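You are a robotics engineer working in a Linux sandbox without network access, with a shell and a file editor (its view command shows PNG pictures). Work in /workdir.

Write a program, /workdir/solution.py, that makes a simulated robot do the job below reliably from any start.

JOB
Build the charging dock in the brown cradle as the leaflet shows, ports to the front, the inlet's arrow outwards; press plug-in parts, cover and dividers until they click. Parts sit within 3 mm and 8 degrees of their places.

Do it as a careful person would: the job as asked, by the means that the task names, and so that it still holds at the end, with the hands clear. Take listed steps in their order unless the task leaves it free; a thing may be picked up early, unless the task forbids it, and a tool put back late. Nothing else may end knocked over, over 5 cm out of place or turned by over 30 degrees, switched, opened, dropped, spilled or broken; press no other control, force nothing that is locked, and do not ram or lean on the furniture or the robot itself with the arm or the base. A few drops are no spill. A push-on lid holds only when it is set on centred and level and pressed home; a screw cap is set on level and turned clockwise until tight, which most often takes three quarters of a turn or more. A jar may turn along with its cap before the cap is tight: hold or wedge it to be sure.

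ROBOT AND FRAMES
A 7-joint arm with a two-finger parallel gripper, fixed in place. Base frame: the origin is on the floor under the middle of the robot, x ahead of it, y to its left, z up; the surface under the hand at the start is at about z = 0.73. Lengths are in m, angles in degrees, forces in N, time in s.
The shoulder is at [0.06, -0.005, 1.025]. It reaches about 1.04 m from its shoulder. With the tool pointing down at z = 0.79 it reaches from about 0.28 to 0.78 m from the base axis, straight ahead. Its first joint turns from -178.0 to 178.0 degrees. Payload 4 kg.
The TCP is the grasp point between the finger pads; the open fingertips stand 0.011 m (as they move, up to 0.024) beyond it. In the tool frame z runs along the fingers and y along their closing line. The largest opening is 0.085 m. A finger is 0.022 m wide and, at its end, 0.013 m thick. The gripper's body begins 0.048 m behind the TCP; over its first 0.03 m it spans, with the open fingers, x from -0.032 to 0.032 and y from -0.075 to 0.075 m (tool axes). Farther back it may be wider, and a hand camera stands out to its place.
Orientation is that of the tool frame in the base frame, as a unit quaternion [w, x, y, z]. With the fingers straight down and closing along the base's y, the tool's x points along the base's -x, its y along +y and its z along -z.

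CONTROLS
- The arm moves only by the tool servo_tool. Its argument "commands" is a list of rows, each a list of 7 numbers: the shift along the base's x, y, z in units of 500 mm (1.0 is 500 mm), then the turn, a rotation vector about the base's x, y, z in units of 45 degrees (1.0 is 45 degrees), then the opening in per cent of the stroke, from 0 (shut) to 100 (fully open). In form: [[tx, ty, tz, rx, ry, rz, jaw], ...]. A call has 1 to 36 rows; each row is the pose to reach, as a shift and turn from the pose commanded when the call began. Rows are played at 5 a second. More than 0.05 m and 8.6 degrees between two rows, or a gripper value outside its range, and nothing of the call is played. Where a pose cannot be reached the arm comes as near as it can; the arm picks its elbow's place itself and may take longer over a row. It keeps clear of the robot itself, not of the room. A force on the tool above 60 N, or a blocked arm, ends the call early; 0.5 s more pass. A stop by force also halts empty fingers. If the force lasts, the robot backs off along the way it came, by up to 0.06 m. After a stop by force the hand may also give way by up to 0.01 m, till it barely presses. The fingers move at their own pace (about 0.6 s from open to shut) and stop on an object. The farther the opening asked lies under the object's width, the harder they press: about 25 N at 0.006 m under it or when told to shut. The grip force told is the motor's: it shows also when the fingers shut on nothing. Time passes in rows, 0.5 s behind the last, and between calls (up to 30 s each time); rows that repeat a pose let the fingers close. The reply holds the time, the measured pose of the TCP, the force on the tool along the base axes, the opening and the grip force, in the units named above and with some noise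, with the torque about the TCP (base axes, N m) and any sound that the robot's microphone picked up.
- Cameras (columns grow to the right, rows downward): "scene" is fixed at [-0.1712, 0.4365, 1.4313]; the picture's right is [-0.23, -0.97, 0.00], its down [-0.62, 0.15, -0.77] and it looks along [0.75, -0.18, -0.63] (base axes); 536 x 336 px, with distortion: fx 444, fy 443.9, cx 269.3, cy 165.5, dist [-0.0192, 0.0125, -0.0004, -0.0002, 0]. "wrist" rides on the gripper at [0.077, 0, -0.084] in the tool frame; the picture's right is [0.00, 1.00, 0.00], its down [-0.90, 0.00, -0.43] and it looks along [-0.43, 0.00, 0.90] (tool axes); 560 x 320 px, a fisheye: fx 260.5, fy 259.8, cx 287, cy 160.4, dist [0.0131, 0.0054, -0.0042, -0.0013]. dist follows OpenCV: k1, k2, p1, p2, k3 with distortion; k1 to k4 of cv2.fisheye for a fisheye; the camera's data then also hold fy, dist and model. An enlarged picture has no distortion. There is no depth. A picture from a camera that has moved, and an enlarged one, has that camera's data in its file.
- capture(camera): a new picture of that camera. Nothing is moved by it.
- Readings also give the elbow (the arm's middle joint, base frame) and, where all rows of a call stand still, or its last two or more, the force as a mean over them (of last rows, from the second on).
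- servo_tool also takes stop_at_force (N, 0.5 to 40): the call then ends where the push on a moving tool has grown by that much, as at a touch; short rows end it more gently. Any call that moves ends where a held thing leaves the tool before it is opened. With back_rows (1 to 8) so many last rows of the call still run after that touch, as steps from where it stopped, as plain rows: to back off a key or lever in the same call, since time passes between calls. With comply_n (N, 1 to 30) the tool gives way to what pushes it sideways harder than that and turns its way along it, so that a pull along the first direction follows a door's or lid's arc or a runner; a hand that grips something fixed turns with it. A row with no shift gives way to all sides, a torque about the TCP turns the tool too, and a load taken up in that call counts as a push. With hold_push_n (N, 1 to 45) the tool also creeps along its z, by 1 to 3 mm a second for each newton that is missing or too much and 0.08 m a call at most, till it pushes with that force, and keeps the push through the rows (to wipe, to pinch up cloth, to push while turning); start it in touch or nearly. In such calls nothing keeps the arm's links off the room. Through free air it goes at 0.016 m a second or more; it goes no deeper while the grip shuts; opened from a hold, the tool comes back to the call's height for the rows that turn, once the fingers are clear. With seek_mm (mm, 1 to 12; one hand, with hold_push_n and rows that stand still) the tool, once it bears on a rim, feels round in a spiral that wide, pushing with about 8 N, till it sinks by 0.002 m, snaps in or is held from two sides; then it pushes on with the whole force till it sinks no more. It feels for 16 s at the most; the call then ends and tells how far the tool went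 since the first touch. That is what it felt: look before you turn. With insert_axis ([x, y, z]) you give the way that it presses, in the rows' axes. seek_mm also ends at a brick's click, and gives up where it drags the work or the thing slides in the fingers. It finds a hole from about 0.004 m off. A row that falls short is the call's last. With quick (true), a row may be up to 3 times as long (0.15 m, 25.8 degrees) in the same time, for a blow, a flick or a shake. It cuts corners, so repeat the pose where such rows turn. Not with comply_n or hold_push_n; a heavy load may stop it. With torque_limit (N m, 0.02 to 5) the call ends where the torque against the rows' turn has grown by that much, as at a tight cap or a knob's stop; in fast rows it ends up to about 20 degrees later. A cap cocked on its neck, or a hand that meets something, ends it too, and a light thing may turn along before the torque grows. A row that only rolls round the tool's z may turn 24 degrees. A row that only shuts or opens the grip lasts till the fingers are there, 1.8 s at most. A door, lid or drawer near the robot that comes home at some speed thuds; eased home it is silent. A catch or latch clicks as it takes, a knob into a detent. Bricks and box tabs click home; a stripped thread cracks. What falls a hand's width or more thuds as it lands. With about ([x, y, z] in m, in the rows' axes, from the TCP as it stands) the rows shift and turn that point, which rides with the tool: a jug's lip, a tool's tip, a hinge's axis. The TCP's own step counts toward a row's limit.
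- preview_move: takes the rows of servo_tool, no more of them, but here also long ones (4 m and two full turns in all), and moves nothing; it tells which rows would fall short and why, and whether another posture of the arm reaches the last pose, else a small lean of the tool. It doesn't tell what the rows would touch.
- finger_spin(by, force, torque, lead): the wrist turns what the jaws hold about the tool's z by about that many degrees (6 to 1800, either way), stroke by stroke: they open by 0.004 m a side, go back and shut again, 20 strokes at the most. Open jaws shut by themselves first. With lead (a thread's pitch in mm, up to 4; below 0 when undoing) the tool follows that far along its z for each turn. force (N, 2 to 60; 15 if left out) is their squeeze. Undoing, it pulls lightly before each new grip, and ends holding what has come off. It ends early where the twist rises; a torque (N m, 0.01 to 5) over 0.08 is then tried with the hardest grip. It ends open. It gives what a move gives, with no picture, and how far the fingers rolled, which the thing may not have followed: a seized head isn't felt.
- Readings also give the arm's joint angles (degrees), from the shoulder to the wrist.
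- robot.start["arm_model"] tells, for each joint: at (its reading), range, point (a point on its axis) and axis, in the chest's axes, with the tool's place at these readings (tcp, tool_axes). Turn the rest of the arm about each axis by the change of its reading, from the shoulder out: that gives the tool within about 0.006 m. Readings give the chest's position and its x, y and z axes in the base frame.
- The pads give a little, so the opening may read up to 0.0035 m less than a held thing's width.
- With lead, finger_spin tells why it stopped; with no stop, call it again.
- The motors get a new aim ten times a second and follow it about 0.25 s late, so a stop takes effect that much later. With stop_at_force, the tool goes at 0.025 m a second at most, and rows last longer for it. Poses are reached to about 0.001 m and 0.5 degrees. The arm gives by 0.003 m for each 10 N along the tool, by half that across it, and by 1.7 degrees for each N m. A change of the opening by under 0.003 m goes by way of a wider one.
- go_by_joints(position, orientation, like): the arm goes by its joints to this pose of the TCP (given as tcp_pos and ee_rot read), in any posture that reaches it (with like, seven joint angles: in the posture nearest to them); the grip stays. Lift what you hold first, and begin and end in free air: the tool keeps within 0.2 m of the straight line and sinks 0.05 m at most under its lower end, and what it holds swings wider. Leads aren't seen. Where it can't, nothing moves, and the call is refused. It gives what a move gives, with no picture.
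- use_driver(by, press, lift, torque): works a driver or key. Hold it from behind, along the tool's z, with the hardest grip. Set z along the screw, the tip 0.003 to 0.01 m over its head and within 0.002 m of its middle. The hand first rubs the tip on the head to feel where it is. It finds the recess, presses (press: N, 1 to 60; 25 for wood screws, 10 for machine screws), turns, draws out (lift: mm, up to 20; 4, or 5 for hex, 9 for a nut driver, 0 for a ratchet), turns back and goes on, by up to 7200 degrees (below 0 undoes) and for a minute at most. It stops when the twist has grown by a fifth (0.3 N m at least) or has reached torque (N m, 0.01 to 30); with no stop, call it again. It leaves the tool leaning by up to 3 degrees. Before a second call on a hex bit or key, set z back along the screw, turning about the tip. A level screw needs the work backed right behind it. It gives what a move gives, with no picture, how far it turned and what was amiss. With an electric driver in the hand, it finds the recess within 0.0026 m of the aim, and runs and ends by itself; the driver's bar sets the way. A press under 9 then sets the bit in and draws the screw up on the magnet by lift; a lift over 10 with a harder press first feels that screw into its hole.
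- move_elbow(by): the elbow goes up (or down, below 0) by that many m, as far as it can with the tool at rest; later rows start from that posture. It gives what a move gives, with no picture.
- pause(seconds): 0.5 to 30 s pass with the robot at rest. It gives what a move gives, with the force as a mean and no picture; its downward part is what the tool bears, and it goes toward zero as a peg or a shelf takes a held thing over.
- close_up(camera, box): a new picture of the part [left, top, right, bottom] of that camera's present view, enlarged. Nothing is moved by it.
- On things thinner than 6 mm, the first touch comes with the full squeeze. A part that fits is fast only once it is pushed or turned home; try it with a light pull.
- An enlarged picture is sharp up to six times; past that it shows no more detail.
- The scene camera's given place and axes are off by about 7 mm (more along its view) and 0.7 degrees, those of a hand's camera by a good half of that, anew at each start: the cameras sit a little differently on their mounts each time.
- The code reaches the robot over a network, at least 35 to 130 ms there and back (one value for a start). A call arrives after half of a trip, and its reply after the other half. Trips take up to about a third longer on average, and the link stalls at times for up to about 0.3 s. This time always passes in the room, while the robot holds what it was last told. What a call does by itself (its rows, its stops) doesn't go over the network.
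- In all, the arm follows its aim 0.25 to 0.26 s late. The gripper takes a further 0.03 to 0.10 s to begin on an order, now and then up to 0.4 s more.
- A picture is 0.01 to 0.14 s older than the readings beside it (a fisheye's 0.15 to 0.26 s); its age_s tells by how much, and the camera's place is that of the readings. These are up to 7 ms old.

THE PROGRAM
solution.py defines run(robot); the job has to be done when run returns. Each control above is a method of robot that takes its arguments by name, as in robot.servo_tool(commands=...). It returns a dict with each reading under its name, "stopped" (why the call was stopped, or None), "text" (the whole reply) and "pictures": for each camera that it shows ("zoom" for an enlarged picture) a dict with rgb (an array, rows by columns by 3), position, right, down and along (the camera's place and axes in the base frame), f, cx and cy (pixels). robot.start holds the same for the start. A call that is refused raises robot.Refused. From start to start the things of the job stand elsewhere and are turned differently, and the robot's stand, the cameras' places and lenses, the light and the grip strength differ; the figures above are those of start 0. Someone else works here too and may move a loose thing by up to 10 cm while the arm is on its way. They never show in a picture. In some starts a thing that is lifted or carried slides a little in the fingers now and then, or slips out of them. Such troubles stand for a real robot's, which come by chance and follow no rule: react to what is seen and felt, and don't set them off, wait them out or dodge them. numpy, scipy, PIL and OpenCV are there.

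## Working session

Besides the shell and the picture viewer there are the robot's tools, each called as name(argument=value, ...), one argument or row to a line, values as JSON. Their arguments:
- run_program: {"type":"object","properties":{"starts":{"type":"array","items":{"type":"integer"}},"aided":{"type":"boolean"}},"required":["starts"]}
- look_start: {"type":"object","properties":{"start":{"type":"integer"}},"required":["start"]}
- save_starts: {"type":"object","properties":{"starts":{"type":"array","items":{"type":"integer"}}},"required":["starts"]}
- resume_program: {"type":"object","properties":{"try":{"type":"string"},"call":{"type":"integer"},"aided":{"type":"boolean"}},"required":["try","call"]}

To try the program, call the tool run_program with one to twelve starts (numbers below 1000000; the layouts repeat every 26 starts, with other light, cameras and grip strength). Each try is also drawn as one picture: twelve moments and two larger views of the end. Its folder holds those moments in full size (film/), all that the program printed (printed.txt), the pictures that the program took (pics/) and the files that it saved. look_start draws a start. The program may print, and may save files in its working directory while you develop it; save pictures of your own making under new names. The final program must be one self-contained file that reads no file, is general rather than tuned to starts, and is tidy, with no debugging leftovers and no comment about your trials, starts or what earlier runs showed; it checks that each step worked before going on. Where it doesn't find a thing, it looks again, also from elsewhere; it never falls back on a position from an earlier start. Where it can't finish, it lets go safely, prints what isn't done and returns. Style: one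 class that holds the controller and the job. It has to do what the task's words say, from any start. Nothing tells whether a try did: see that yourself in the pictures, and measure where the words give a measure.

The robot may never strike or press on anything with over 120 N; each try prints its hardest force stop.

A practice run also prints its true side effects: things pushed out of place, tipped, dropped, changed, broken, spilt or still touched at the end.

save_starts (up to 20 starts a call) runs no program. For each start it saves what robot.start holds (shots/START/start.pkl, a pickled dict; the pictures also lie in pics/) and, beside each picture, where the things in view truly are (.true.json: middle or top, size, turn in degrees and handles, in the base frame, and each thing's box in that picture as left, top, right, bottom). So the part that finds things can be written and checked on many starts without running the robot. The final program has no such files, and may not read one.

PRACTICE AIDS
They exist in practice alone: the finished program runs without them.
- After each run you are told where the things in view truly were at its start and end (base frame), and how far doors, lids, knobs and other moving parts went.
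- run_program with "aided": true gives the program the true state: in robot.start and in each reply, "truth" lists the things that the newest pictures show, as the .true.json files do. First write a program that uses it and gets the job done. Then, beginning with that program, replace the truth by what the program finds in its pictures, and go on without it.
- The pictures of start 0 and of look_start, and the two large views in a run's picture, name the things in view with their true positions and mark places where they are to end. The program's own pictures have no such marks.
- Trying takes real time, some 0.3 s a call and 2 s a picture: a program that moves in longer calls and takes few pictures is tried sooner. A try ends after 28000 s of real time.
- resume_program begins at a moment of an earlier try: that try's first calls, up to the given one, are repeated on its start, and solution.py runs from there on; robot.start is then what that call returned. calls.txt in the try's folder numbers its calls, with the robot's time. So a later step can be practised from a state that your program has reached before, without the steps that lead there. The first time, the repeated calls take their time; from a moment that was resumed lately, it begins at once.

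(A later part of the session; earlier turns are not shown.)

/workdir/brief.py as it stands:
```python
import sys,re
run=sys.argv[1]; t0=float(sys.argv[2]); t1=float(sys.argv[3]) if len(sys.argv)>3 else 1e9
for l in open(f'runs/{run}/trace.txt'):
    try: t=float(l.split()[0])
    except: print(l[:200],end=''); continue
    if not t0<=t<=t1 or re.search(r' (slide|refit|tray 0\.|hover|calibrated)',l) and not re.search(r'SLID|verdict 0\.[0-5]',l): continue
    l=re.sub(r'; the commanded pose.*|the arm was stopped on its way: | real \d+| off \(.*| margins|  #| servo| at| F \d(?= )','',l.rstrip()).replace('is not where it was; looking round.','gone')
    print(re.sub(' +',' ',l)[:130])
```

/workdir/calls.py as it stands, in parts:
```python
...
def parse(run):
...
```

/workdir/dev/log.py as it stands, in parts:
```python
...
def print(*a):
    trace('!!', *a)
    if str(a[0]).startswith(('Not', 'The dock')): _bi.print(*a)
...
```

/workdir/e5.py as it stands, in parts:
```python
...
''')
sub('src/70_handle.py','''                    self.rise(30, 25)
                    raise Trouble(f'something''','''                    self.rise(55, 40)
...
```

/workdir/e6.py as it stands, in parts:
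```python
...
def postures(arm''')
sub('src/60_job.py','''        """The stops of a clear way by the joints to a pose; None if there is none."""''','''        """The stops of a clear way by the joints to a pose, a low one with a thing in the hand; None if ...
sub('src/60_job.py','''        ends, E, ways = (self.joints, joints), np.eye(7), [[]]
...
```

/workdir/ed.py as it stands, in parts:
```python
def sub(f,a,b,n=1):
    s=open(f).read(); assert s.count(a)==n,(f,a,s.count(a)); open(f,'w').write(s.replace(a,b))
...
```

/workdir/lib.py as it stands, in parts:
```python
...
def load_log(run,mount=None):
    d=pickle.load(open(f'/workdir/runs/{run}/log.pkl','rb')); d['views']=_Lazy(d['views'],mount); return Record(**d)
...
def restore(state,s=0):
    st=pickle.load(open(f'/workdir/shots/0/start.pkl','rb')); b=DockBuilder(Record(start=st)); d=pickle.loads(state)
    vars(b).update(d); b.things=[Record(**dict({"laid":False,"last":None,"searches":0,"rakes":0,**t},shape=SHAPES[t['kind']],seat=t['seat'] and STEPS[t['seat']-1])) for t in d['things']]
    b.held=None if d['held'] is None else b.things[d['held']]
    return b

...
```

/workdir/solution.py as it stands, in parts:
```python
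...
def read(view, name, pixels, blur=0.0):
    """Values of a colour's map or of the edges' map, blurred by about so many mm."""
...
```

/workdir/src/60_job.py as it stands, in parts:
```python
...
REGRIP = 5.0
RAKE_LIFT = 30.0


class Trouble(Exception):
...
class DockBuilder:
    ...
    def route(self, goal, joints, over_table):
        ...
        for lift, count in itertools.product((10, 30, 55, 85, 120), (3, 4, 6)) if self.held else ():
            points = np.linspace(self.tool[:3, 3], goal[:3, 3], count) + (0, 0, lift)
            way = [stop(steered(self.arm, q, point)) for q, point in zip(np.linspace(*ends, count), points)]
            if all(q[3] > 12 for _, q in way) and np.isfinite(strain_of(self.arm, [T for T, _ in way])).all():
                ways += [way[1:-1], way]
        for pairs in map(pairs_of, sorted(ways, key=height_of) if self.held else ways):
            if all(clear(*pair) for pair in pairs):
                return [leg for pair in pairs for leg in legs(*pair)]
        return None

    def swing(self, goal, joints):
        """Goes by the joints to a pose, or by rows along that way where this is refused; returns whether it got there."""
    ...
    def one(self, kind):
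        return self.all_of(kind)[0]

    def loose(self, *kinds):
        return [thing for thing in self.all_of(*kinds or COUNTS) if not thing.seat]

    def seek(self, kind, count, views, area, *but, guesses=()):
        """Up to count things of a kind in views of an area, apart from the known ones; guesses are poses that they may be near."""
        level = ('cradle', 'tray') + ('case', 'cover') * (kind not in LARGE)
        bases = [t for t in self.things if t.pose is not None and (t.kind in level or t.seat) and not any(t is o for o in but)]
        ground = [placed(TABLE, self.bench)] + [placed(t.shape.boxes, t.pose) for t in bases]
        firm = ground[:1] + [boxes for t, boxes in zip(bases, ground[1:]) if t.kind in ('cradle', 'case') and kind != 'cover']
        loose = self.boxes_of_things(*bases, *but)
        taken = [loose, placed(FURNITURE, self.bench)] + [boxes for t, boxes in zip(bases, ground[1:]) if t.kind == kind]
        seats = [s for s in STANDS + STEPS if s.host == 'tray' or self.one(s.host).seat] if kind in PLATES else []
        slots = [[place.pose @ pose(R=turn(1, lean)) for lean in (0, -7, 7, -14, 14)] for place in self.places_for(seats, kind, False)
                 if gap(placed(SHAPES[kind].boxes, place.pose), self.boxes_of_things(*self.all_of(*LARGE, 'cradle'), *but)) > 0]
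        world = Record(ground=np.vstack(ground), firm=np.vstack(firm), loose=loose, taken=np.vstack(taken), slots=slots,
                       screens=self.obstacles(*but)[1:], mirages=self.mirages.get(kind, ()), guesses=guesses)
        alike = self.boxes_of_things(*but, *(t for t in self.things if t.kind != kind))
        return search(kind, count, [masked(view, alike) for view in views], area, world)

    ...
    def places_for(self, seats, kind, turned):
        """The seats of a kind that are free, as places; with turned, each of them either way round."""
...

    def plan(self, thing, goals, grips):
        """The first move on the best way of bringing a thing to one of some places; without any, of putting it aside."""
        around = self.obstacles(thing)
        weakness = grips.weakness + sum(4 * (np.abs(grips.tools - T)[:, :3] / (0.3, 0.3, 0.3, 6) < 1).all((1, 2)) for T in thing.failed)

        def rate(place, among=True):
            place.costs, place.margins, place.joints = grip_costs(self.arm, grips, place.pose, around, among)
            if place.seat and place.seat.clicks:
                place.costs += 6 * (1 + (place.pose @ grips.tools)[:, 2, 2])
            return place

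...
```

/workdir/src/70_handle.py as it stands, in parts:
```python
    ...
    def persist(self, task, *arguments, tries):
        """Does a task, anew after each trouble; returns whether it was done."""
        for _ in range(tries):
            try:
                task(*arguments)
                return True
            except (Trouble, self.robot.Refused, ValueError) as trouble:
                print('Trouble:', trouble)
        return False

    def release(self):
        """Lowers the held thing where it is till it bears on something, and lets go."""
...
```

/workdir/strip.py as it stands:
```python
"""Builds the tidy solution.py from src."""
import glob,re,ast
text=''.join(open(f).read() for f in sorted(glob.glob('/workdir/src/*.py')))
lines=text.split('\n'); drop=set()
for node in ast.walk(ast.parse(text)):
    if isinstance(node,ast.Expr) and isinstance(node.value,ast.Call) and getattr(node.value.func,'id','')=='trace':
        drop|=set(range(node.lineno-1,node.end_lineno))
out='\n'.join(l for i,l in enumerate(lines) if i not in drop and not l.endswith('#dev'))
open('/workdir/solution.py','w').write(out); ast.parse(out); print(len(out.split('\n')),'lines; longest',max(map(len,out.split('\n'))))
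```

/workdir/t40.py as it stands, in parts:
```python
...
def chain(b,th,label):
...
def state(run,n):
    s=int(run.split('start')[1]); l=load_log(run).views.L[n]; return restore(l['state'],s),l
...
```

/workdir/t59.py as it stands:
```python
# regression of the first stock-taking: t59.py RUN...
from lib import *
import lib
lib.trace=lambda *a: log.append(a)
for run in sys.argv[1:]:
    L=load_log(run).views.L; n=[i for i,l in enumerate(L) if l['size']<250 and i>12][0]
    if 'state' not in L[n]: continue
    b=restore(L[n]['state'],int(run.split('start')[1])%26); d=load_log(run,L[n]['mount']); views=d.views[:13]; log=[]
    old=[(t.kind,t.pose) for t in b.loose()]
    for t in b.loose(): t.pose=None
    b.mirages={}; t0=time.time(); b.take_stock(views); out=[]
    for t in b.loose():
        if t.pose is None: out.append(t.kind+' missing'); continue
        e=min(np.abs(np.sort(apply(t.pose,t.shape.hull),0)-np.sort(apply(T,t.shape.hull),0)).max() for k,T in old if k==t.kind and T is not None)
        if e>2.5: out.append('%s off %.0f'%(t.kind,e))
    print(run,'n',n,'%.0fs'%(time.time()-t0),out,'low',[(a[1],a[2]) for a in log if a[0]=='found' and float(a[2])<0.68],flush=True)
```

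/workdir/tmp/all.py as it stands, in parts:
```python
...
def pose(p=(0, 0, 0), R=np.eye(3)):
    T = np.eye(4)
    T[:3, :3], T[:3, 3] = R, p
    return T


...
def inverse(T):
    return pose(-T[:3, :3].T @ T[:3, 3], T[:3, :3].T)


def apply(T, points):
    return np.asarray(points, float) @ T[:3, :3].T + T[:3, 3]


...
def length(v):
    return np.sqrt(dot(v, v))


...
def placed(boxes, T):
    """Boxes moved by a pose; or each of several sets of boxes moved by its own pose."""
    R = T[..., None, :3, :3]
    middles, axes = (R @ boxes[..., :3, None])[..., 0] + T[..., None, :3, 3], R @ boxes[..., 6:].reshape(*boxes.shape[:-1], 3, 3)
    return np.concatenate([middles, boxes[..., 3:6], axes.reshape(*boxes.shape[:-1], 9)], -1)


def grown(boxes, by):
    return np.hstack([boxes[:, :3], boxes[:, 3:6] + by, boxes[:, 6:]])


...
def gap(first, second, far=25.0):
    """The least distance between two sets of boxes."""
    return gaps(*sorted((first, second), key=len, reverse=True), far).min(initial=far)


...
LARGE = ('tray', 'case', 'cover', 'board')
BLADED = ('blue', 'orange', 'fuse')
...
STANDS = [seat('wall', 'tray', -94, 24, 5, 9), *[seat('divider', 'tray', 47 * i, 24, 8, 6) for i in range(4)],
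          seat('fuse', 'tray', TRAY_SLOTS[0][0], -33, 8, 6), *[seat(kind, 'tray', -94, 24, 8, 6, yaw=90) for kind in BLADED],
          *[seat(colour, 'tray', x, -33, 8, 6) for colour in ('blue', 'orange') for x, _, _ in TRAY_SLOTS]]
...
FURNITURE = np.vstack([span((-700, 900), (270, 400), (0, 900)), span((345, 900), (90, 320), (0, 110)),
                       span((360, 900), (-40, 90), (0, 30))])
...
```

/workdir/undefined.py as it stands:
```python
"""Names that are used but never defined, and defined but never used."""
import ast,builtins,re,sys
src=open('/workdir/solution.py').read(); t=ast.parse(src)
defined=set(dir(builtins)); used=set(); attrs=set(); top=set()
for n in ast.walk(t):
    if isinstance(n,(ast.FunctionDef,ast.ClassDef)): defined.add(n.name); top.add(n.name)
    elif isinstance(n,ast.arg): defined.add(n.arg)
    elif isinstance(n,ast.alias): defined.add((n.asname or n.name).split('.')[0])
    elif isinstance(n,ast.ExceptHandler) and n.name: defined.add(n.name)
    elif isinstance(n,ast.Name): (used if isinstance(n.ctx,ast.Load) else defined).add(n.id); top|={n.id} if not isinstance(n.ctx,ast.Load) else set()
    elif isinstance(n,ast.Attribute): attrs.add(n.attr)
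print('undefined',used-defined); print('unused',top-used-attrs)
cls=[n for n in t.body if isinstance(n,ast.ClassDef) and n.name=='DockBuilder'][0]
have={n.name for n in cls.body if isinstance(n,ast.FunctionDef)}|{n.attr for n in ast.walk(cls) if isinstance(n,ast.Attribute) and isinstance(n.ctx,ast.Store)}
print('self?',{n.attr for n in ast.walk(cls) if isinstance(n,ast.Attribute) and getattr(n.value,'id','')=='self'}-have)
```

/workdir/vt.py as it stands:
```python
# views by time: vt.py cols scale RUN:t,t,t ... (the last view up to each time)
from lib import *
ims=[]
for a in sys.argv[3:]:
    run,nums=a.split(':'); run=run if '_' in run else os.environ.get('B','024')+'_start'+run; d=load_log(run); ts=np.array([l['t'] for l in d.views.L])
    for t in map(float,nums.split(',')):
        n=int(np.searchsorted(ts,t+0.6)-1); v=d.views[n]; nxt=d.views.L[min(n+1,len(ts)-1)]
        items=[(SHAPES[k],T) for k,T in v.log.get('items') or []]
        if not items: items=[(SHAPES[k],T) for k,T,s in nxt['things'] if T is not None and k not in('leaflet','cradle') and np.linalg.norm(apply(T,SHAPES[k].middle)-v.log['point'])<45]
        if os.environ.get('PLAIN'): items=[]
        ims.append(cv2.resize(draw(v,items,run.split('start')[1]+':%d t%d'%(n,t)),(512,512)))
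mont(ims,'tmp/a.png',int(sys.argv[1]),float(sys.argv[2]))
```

```bash
cd /workdir; grep -n 'found blue\|found orange\|found fuse' runs/030_start28/trace.txt | head -6; python3 brief.py 030_start28 0 3000 | awk '/step 8/{f=1} f' | head -50; for r in runs/*_start2; do echo $r; grep -E 'plan blue|gripped blue|force|!!' $r/trace.txt | cut -c1-150 | head -12; done 2>/dev/null | tail -50
```

```text
7:  66 found blue 0.86 [-171. -150.   21.] [-0.   -0.07  1.  ]
8:  66 found blue 0.82 [ 109. -133.    8.] [0.01 1.   0.  ]
9:  66 found blue 0.79 [-42. -11.  15.] [-0.    0.97  0.23]
10:  66 found orange 0.94 [-103. -223.   13.] [0.01 0.03 1.  ]
11:  66 found orange 0.93 [ 101. -211.   13.] [0.   0.02 1.  ]
12:  66 found fuse 0.82 [-48.  19.  20.] [-0.02 -0.05  1.  ]
 910 === step 8 blue call 433
 926 inspect blue 0.89 lead 0.10
 926 plan blue > board cost 4.6 w 14.0 [6. 3.] tilts 4 0
 945 gripped blue width 14.1 for 14.0
 945 450 stop12 False w 0.0 the force on the tool passed its limit 60 N (the readings are from
 945 !! The blue has slipped out.
 945 451 False w 0.0 the held thing left the tool
 946 !! Trouble: the blue is no longer in the hand
 946 === step 8 blue call 451
 965 found blue 0.47 [-173. -159. 21.] [0.02 0.01 1. ]
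 965 found divider 0.72 [ -66. -105. 35.] [0.02 0.08 1. ]
 965 found divider 0.70 [ -19. -105. 35.] [ 0.01 -0.06 1. ]
 965 found divider 0.62 [-113. -108. 35.] [0.02 0.03 1. ]
 965 462 go_by False w 0.0 thud, thud
1054 found blue 0.52 [-157. -241. 18.] [0.58 0.81 0.06]
1054 found orange 0.46 [-20. -12. 28.] [-0.16 -0.94 -0.31]
1054 found divider 0.45 [ -28. -133. 27.] [-0.02 -0.12 0.99]
1054 found divider 0.41 [ 19. -119. 29.] [ 0.03 -0.16 0.99]
1054 found divider 0.34 [-117. -171. 30.] [-0.09 0.04 1. ]
1054 found divider 0.23 [ -74. -137. 32.] [-0.18 -0.98 0. ]
1099 inspect blue 0.86 lead 0.10
1109 inspect blue 0.87 lead 0.23
1109 plan blue > tray cost 15.4 w 18.0 [3. 6.] tilts 14 75
1128 gripped blue width 17.7 for 18.0
1173 refused [14.3 53.8 0. 50. -1.7 61.5 6.3] [ 4. 55. -0. 51. -21. 62. -116.] [764. 146. 891.]
1215 !! Trouble: the tray was not where it had been
1215 === step 8 blue call 565
1233 575 stop3 [-0.2 0.4 6.2] w 17.7 touch
1236 578 stop3 [-0.1 0.7 7.1] w 17.7 touch
1240 581 stop3 [ 0.8 -0.3 1.5] w 17.7 touch
1243 put blue (-0.9 0.0 1.6 | -0.1 -0.1 -0.3)
1266 inspect blue 0.82 lead 0.17
1266 plan blue > board cost 4.4 w 14.0 [6. 3.] tilts 1 0
1279 gripped blue width 14.2 for 14.0
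1295 610 stop4 [-0.2 0.5 3.6] w 14.2 touch
1297 611 stop10 [ 0.9 0.2 -1.2] w 14.2 snap
1300 put blue (0.7 1.0 -1.2 | 0.3 -0.4 0.3)
1306 after blue (0.0 0.1 -0.0 | -0.0 -0.0 0.8) 0.84 0.66 lead -0.00 view 128
1306 === step 9 orange call 617
1321 inspect orange 0.91 lead 0.15
1321 plan orange > board cost 3.8 w 14.0 [6. 1.7] tilts 1 0
1339 gripped orange width 14.2 for 14.0
1353 641 stop4 [-0.2 -0.2 4.4] w 14.2 touch
1355 642 stop10 [1. 0.6 1.8] w 14.2 touch snap
1357 put orange (0.2 1.3 1.8 | 0.2 0.1 -0.4)
1362 after orange (0.8 1.4 0.0 | -0.0 0.0 0.1) 0.84 0.79 lead -0.00 view 133
1362 === step 10 blue call 647
1377 inspect blue 0.86 lead 0.13
1377 plan blue > board cost 3.6 w 14.0 [6. 6.] tilts 5 0
1390 661 False w 0.0 the held thing left the tool
runs/010_start2
runs/014_start2
 137 !! The sink is not where it was; looking round.
 406 plan blue > None  cost 12.3 w 18.0 margins [3. 6.] tilts 13 0
 422 gripped blue width 18.0 for 18.0 off (-0.6 1.0 0.1 | 0.1 -0.4 0.3)
 537 !! The arm refused a way: it found no way there; nothing moved
 537 !! The arm refused a way: it found no way there; nothing moved
 537 !! The arm refused a way: it found no way there; nothing moved
 537 !! Trouble: there is no clear way for the arm
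 974 plan blue > board  cost 3.5 w 14.0 margins [6. 6.] tilts 6 0
 992   #471 pause at False F 6 w 0.3 the force on the tool passed its limit at 60 N (the readings are from  
 994 gripped blue width 0.3 for 14.0 off (0.4 -0.7 -4.5 | 0.4 -0.5 0.1)
 998 !! Trouble: the fingers did not close well on the blue
1010 plan blue > None  cost 20.0 w 18.0 margins [6. 6.] tilts 1 0
runs/015_start2
runs/016_start2
runs/017_start2
```

```bash
cd /workdir; grep -A14 -E '^#4(4[6-9]|5[01]) ' runs/030_start28/texts.txt | grep -vE '^(ee_rot|gripper|chest|--|joint|elbow)' | cut -c1-250; grep -A14 -E '^#6(59|6[01]) ' runs/030_start28/texts.txt | grep -vE '^(ee_rot|gripper|chest|--|joint|elbow)' | cut -c1-250;  B=030 python3 vt.py 3 0.8 28:918,926,940,965,1377,1388
```

```text
#446 servo_tool {'commands': (3, [-0.3, -0.3, -17.9, 0.3, -0.6, -0.1, 26.0])} 
 t: 940.2
tcp_pos: [0.3877, 0.3604, 0.8109]
ft_force: [0.4, 0.4, -0.6]
moment: [0.0, 0.0, 0.01]
width: 0.0261
#447 servo_tool {'commands': (9, [2.0, 1.3, -27.9, -0.0, -0.0, 0.0, 26.0]), 'stop_at_force': 5} 
 t: 942.6
tcp_pos: [0.3884, 0.3628, 0.7831]
ft_force: [0.4, -0.7, 0.3]
moment: [0.0, 0.0, 0.03]
width: 0.0261
#448 servo_tool {'commands': (1, [0.0, 0.0, 0.0, 0.0, 0.0, 0.0, 0.0])} 
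 t: 943.5
tcp_pos: [0.3874, 0.3624, 0.7832]
ft_force: [-3.9, -0.4, 2.3]
mean force: [-1.32, 0.1, 0.46]
moment: [0.05, 0.3, 0.03]
width: 0.0141
#449 pause {'seconds': 0.5} 
 t: 944.6
tcp_pos: [0.3882, 0.3625, 0.7828]
ft_force: [-0.1, -1.0, 0.2]
mean force: [-0.68, 0.27, 0.84]
moment: [0.22, -0.3, -0.06]
width: 0.0141
#450 servo_tool {'commands': (5, [0.0, 0.0, 18.0, 0.0, 0.0, 0.0, 0.0]), 'stop_at_force': 12} 
 t: 945.4
tcp_pos: [0.3892, 0.3623, 0.788]
ft_force: [-0.6, -0.8, -0.8]
moment: [-0.02, 0.01, -0.01]
width: 0.0
stops so far: 1, the hardest at 60 N
stopped in row 1: the force on the tool passed its limit at 60 N (the readings are from after the stop); the commanded pose is now the measured one
#451 servo_tool {'commands': (4, [0.0, 0.0, 27.0, 0.0, 0.0, 0.0, 0.0])} 
 t: 946.1
tcp_pos: [0.3891, 0.3625, 0.7883]
ft_force: [0.5, -0.4, 0.6]
moment: [0.0, 0.0, -0.03]
width: 0.0
stops so far: 1, the hardest at 60 N
stopped in row 1: the held thing left the tool; the commanded pose is now the measured one
#659 servo_tool {'commands': (3, [0.3, 0.3, -17.8, -0.4, 0.4, -0.3, 26.0])} 
 t: 1387.1
tcp_pos: [0.3214, 0.2449, 0.811]
ft_force: [-0.3, 0.4, -0.5]
moment: [0.02, -0.01, 0.0]
width: 0.0257
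stops so far: 1, the hardest at 60 N
#660 servo_tool {'commands': (8, [0.1, 2.3, -27.9, 0.0, 0.0, 0.0, 26.0]), 'stop_at_force': 5} 
 t: 1390.1
tcp_pos: [0.3226, 0.2478, 0.7842]
ft_force: [0.5, 0.0, -0.4]
moment: [0.01, -0.01, 0.01]
width: 0.0257
stops so far: 1, the hardest at 60 N
#661 servo_tool {'commands': (1, [0.0, 0.0, 0.0, 0.0, 0.0, 0.0, 0.0])} 
 t: 1391.6
tcp_pos: [0.3222, 0.2473, 0.7838]
ft_force: [-0.7, 0.0, 0.4]
mean force: [-0.87, -0.87, 1.19]
moment: [0.01, -0.01, -0.02]
width: 0.0
stops so far: 1, the hardest at 60 N
```

View /workdir/tmp/a.png

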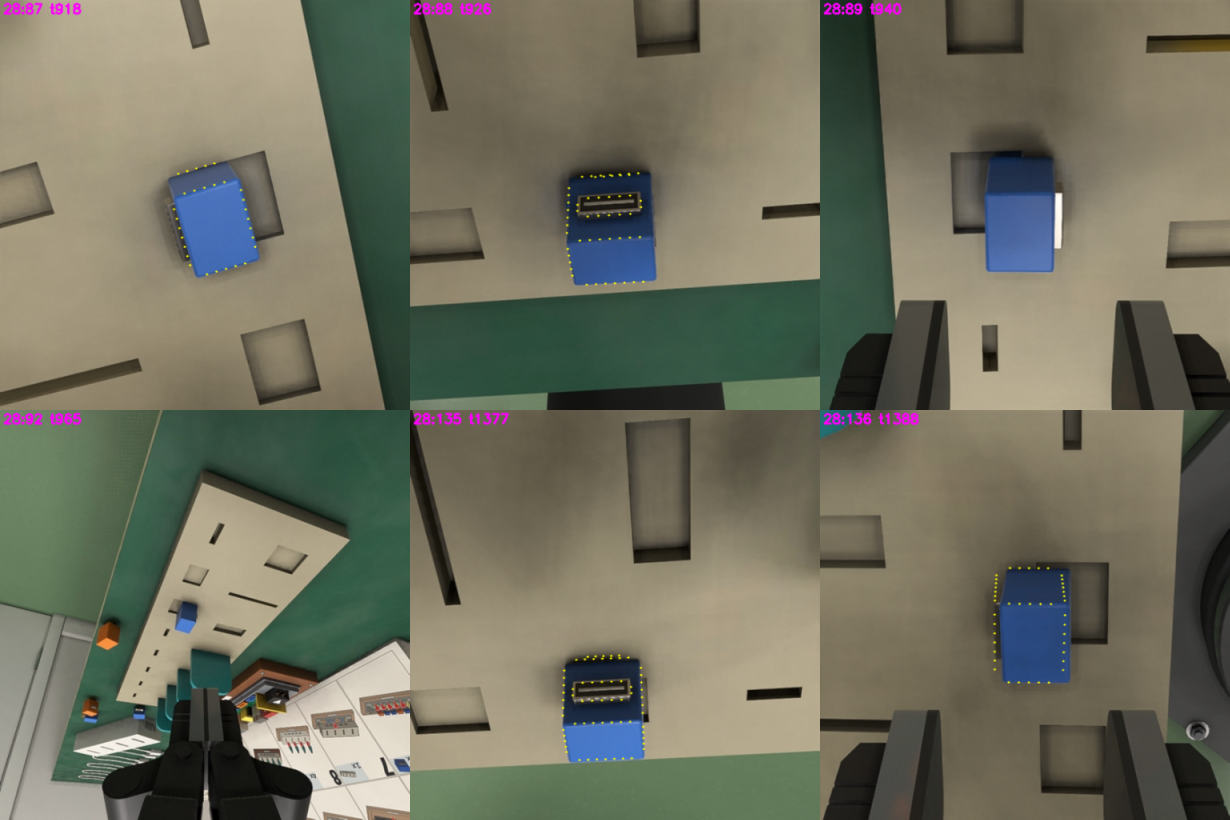

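```bash
cd /workdir; sed -n 122,137p runs/030_start23/trace.txt | cut -c1-150; sed -n 168,178p runs/030_start29/trace.txt | cut -c1-150; cat dev/press.py; grep -A6 -E '^#41[2-6] ' runs/030_start23/texts.txt | grep -vE '^(ee_rot|gripper|chest|--|joint|elbow|moment)' | cut -c1-200
```

```text
 701 after blue (0.0 0.2 0.0 | -0.0 0.0 -0.2) 0.85 0.89 lead 0.00 view 73
 701 === step 9 orange call 375 real 1547
 715 inspect orange 0.95 lead 0.05
 726 inspect orange 0.95 lead 0.10
 726 plan orange > board  cost 4.2 w 14.0 margins [6.  1.7] tilts 1 0
 738 hover orange verdict 0.93 change (0.1 -0.2 0.2 | 0.3 1.1 0.2) view 77
 744 gripped orange width 14.2 for 14.0 off (0.1 0.2 -0.4 | 0.2 0.1 0.1)
 760 refit board (0.2 0.5 -0.0 | 0.0 -0.0 0.2) 0.82
 760 slide None view 78
 763   #405 servo stop4 at [-0.5 -0.2  4.4] F 1 w 14.2 touch 
 765   #406 servo stop10 at [-0.5 -0.4  0.9] F 2 w 14.2 touch snap 
 768 put orange (-0.2 -0.7 0.9 | -0.0 0.1 -0.1)
 772 after orange (0.1 -1.3 0.0 | 0.0 0.0 0.4) 0.80 0.87 lead 0.00 view 79
 772 press on orange 0.5 [270   0]
 787 === step 10 blue call 417 real 1660
 798 inspect blue 0.88 lead 0.25
1038 plan orange > board  cost 4.2 w 14.0 margins [6.  1.7] tilts 2 0
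1050 hover orange verdict 0.93 change (0.1 -0.2 -0.1 | 0.3 1.0 0.8) view 98
1055 gripped orange width 13.6 for 14.0 off (0.5 -0.7 -0.4 | 0.0 -0.0 0.3)
1070 refit board (-0.2 1.0 -0.0 | 0.0 0.0 -0.3) 0.85
1070 slide None view 99
1073   #541 servo stop4 at [-0.1 -0.3  5.2] F 1 w 13.6 touch 
1074   #542 servo stop10 at [0.4 0.  2.3] F 2 w 13.6 touch snap 
1077 put orange (0.2 0.3 2.3 | -0.0 0.0 0.2)
1082 after orange (0.2 0.1 0.0 | 0.0 0.0 0.3) 0.83 0.88 lead 0.00 view 100
1082 press on orange 0.5 [270   0]
1097 === step 10 blue call 553 real 2085

_fit3 = DockBuilder.fit_part
def _fit4(self, step):
    _fit3(self, step)
    if int(1e4 * self.robot.start['tcp_pos'][0]) % 3 == 0 and [step is s for s in STEPS].index(True) in (9, 13, 15):
        self.persist(self.press_on, [t for t in self.things if t.seat is step][0], tries=1); self.set_opening(STROKE / 2)
DockBuilder.fit_part = _fit4
#412 servo_tool {'commands': (1, [0.0, 0.0, 0.0, 0.0, 0.0, 0.0, 0.0])} 
 t: 773.6
tcp_pos: [0.3816, 0.5653, 0.8421]
ft_force: [0.0, 0.3, 0.1]
mean force: [0.06, 0.07, -0.16]
#413 go_by_joints {'position': [0.3821702891712702, 0.5662157095751772, 0.8390448661443333], 'orientation': [-2.8080317336363266e-06, 0.9236691639505955, 0.38319091258373505, 8.495109882460104e-06], '
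 t: 779.1
tcp_pos: [0.3819, 0.5656, 0.8392]
ft_force: [-0.1, -0.5, -0.1]
width: 0.0
#414 servo_tool {'commands': (8, [0.0, 0.0, -32.0, 0.2, 0.1, -0.1, 0.0]), 'stop_at_force': 4} 
 t: 781.3
tcp_pos: [0.3822, 0.5661, 0.8073]
ft_force: [0.9, 0.4, -0.2]
width: 0.0
#415 servo_tool {'commands': (13, [0.0, 0.0, -18.0, 0.0, 0.0, -0.0, 0.0]), 'stop_at_force': 16} 
 t: 784.4
tcp_pos: [0.3826, 0.5667, 0.7976]
ft_force: [-0.9, -2.9, 11.0]
width: 0.0
#416 servo_tool {'commands': (7, [-0.4, -0.5, 41.4, -0.6, -0.0, 0.0, 0.0])} 
 t: 786.4
tcp_pos: [0.3821, 0.5652, 0.8307]
ft_force: [-0.7, 0.5, 0.6]
width: 0.0
```

```bash
cd /workdir; cat > e7.py <<'E'
from ed import *
sub('src/60_job.py','''        taken = [loose, placed(FURNITURE, self.bench)] + [boxes for t, boxes in zip(bases, ground[1:]) if t.kind == kind]
''','''        taken = [loose, placed(FURNITURE, self.bench)]
        taken += [grown(boxes, -1) for t, boxes in zip(bases, ground[1:]) if t.seat and t.kind not in LARGE and kind != 'cover']
''')
sub('src/60_job.py','''    def plan(self, thing, goals, grips):''','''    def is_wedged(self, thing):
        """Whether a part's blade is caught in the tray away from its slots, so that it has to swivel in the grip to come out."""
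        tray = self.one('tray')
        return (thing.kind in BLADED and thing is not self.held and thing.pose[2, 2] > 0.9
                and gap(placed(thing.shape.boxes, thing.pose), placed(tray.shape.boxes, tray.pose)) < -2
                and all(length((place.pose - thing.pose)[:2, 3]) > 5 for place in self.places_for(STANDS, thing.kind, False)))

    def plan(self, thing, goals, grips):''')
sub('src/60_job.py','''
        def rate(place, among=True):''','''        weakness += 20 * self.is_wedged(thing) * (np.abs(grips.tools[:, 0, 1]) < 0.9)

        def rate(place, among=True):''')
sub('src/60_job.py','''RAKE_LIFT = 30.0
''','''RAKE_LIFT = 30.0
PATIENCE = 1100.0
''')
sub('src/70_handle.py','''        """Does a task, anew after each trouble; returns whether it was done."""
        for _ in range(tries):''','''        """Does a task, anew after each trouble while patience lasts; returns whether it was done."""
        began = self.reply['t']
        for _ in range(tries):''')
sub('src/70_handle.py','''                print('Trouble:', trouble)
''','''                print('Trouble:', trouble)
            if self.reply['t'] > began + PATIENCE:
                break
''')
E
python3 e7.py; cat > t68.py <<'E'
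from t40 import *
b,l=state('030_start28',88)
th=min([t for t in b.loose('blue')],key=lambda t:np.linalg.norm(apply(t.pose,t.shape.middle)-l['point']))
print([b.is_wedged(t) for t in b.loose()]); chain(b,th,'28')
for run in sorted(glob.glob('runs/02[34]_*')+glob.glob('runs/030_*')):
    L=load_log(run[5:]).views.L; out=[]
    for i,l in enumerate(L[14:]):
        if 'state' not in l or l['size']>100: continue
        b=restore(l['state'])
        out+=[(t.kind,*apply(inverse(b.one('tray').pose)@t.pose,(0,0,0)).round(-1).tolist()) for t in b.loose(*BLADED) if t.pose is not None and length(apply(t.pose,t.shape.middle)-l['point'])<3 and b.is_wedged(t)]
    if out: print(run,set(out))
E
(python3 t68.py > tmp/t68.txt 2>&1; python3 t53.py > tmp/t53.txt 2>&1) & python3 t59.py 030_start20 030_start21 030_start23 030_start29; wait; cat tmp/t68.txt tmp/t53.txt
```

```text
030_start20 n 13 50s [] low []
030_start21 n 13 42s [] low []
030_start23 n 25 64s ['fuse missing'] low [('fuse', '0.42')]
030_start29 n 25 57s [] low [('sink', '0.67')]
[True, np.False_, np.False_, np.False_, np.False_, False, False, False, False, False]
28 rough None c17.6 w19 t0/0 m[6. 6.] 19s > board c4.5 w14 t5/0 m[6. 3.] 2s
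runs/023_start10 {('blue', -40.0, 30.0, -0.0), ('blue', -50.0, 30.0, -0.0)}
runs/023_start13 {('blue', 70.0, -40.0, 10.0), ('orange', -10.0, -40.0, 10.0), ('blue', 70.0, -30.0, 10.0)}
runs/023_start4 {('orange', 60.0, 30.0, -0.0)}
runs/023_start6 {('blue', 60.0, -30.0, 10.0)}
runs/024_start1 {('blue', -140.0, 30.0, 10.0)}
runs/024_start14 {('blue', -20.0, 50.0, -0.0)}
runs/024_start17 {('blue', -140.0, -50.0, -0.0)}
runs/030_start23 {('fuse', -50.0, 30.0, 10.0)}
runs/030_start28 {('blue', -60.0, -30.0, 10.0), ('blue', -60.0, -10.0, 10.0), ('blue', -60.0, -40.0, 10.0), ('blue', -60.0, -20.0, 10.0)}
runs/030_start53 {('blue', -140.0, 30.0, 10.0)}
0 4_start9 divider 0.74 [-33. -17.  58.] z-axis [ 1.   -0.02  0.01] 5.3s
1 4_start4 divider 0.48 [-106.  -64.   26.] z-axis [ 0.88 -0.32  0.33] 7.3s
2 4_start4 divider 0.59 [-136.  -95.   49.] z-axis [ 0.83 -0.07  0.55] 10.5s
3 4_start4 divider 0.37 [ 16. -57.  45.] z-axis [ 0.09 -0.99  0.06] 4.1s
4 4_start4 divider 0.75 [-62. -57.  40.] z-axis [0.01 0.12 0.99] 3.7s
5 3_start11 divider 0.82 [  23. -106.   16.] z-axis [1.   0.01 0.01] 3.3s
6 3_start13 divider 0.69 [  -9. -110.   35.] z-axis [-0.01 -0.    1.  ] 7.1s
7 3_start13 divider 0.77 [ -32. -146.   16.] z-axis [ 0.5  -0.87 -0.  ] 2.1s
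8 4_start16 case 0.28 [-174.  -59.   25.] z-axis [-0.07 -1.   -0.06] 5.2s
9 4_start16 case 0.72 [-207.  -51.   26.] z-axis [0.13 0.66 0.74] 4.8s
10 4_start10 cover 0.56 [-48. -41.  37.] z-axis [-0.04  1.   -0.04] 7.5s
11 4_start10 cover 0.83 [  8. -51.  45.] z-axis [-0.   -0.89  0.46] 7.3s
12 4_start10 cover 0.85 [ 19. -35.  45.] z-axis [-0.   -0.56  0.83] 3.4s
13 4_start4 cover 0.85 [105. -39.  29.] z-axis [ 0.43 -0.01  0.9 ] 2.3s
14 4_start17 orange 0.76 [-25. -52.  22.] z-axis [-0.   -0.62 -0.79] 2.4s
15 4_start17 orange 0.75 [-25. -52.  22.] z-axis [ 0.01 -0.65 -0.76] 1.4s
16 4_start4 wall 0.85 [-113.  -38.   15.] z-axis [0.44 0.01 0.9 ] 1.4s
17 4_start4 wall 0.82 [-120.  -39.   13.] z-axis [0.54 0.79 0.28] 1.2s
18 4_start9 board 0.90 [56. -5. 34.] z-axis [-0. -0.  1.] 2.2s
19 4_start16 fan 0.73 [ 45. -15.  41.] z-axis [0.02 0.07 1.  ] 9.4s
20 4_start14 blue 0.65 [ 14. -58.   9.] z-axis [ 0.98 -0.2   0.03] 6.8s
21 4_start14 fuse 0.77 [-112. -219.    5.] z-axis [-0.15  0.99  0.03] 1.5s
22 4_start15 cover 0.59 [-212.  -92.   32.] z-axis [ 0. -0.  1.] 9.9s
23 3_start4 orange 0.74 [ -53. -205.    8.] z-axis [0.19 0.98 0.  ] 3.2s
```

```bash
cd /workdir; cat > e8.py <<'E'
from ed import *
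sub('src/60_job.py','''        weakness += 20 * self.is_wedged(thing) * (np.abs(grips.tools[:, 0, 1]) < 0.9)
''','')
sub('src/60_job.py','''            return None
        for goal in goals:''','''            return None
        start.costs = start.costs + 20 * self.is_wedged(thing) * (np.abs(grips.tools[:, 0, 1]) < 0.9)
        for goal in goals:''')
E
python3 e8.py; cat > t68.py <<'E'
from t40 import *
for run in ('030_start28','030_start23','030_start53'):
    L=load_log(run).views.L
    for i,l in enumerate(L[14:]):
        if l['size']>100: continue
        b=restore(l['state']); ts=[t for t in b.loose(*BLADED) if t.pose is not None and length(apply(t.pose,t.shape.middle)-l['point'])<3 and b.is_wedged(t)]
        if ts: chain(b,ts[0],run+ts[0].kind); break
E
python3 t68.py; grep -h -m3 'plan fuse' runs/030_start23/trace.txt; grep -h -m3 'plan blue' runs/030_start53/trace.txt; sed -n '/def plan(self/,/return move if/p' src/60_job.py
```

```text
030_start28blue tray c11.1 w18 t5/0 m[6. 6.] 7s > board c4.0 w14 t0/0 m[6. 3.] 2s
030_start23fuse tray c8.6 w22 t1/0 m[6. 6.] 4s > board c1.9 w11 t0/0 m[6. 6.] 2s
030_start53blue tray c10.0 w18 t0/15 m[6. 6.] 6s > board c3.1 w14 t0/0 m[6. 6.] 1s
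 583 plan fuse > board  cost 5.2 w 11.0 margins [1.7 3. ] tilts 14 15
 713 plan blue > board  cost 4.4 w 14.0 margins [3. 6.] tilts 11 0
 853 plan blue > board  cost 4.9 w 14.0 margins [6. 3.] tilts 21 15
    def plan(self, thing, goals, grips):
        """The first move on the best way of bringing a thing to one of some places; without any, of putting it aside."""
        around = self.obstacles(thing)
        weakness = grips.weakness + sum(4 * (np.abs(grips.tools - T)[:, :3] / (0.3, 0.3, 0.3, 6) < 1).all((1, 2)) for T in thing.failed)

        def rate(place, among=True):
            place.costs, place.margins, place.joints = grip_costs(self.arm, grips, place.pose, around, among)
            if place.seat and place.seat.clicks:
                place.costs += 6 * (1 + (place.pose @ grips.tools)[:, 2, 2])
            return place

        def best_move(start, places):
            moves = [Record(cost=np.inf)]
            for place in places:
                costs = start.costs + weakness + np.abs(place.joints - start.joints).max(1) / 150 + place.costs + place.rest
                i = costs.argmin()
                moves.append(Record(cost=costs[i], place=place, grip=grips.tools[i], width=grips.widths[i], rough=grips.rough,
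                                    margins=(start.margins[i], place.margins[i]), risk=(start.costs + weakness)[i]))
            return min(moves, key=lambda move: move.cost)

        start = Record(pose=thing.pose, seat=None, costs=np.zeros(1), margins=np.zeros(1), joints=self.joints)
        if thing is not self.held and np.isinf(rate(start).costs).all():
            return None
        start.costs = start.costs + 20 * self.is_wedged(thing) * (np.abs(grips.tools[:, 0, 1]) < 0.9)
        for goal in goals:
            rate(goal).rest = 4 * REGRIP * (np.abs(grips.tools[:, 0, 2]) > 0.3) * (thing.kind in PLATES)
        places, move = list(goals), best_move(start, goals)
        batches = itertools.chain([[] if grips.rough else self.free_stands(thing)], self.free_spots(thing, grips.rough))
        for enough in (2, 3.7, 6, 8, 12):
            if move.cost < enough * REGRIP:
                break
            onward = [place for place in places if place.steady]
            for place in next(batches):
                rate(place, True if goals and place.steady else np.isfinite(start.costs))
                if goals and place.steady:
                    place.rest = REGRIP + best_move(place, onward).cost
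                else:
                    place.rest = REGRIP * (10 if goals else 3 if not place.steady else 1 + (abs(place.pose[2, 2]) < 0.9))
                places.append(place)
            move = best_move(start, places)
        return move if np.isfinite(move.cost) else None
```

```bash
cd /workdir; sed -i 's/\[:2, 3\]) > 5 for place in self.places_for(STANDS/[:2, 3]) > 7 for place in self.places_for(STANDS/' src/60_job.py; python3 strip.py && python3 undefined.py; cp solution.py tmp/tidy_v7.py; ./build.sh log; python3 -c "import ast;ast.parse(open('solution.py').read())"; wc -l solution.py; cp -r src tmp/src_v7
```

```text
2093 lines; longest 160
undefined set()
unused {'run', '_', '__init__'}
self? set()
2217 solution.py
2217 solution.py
```

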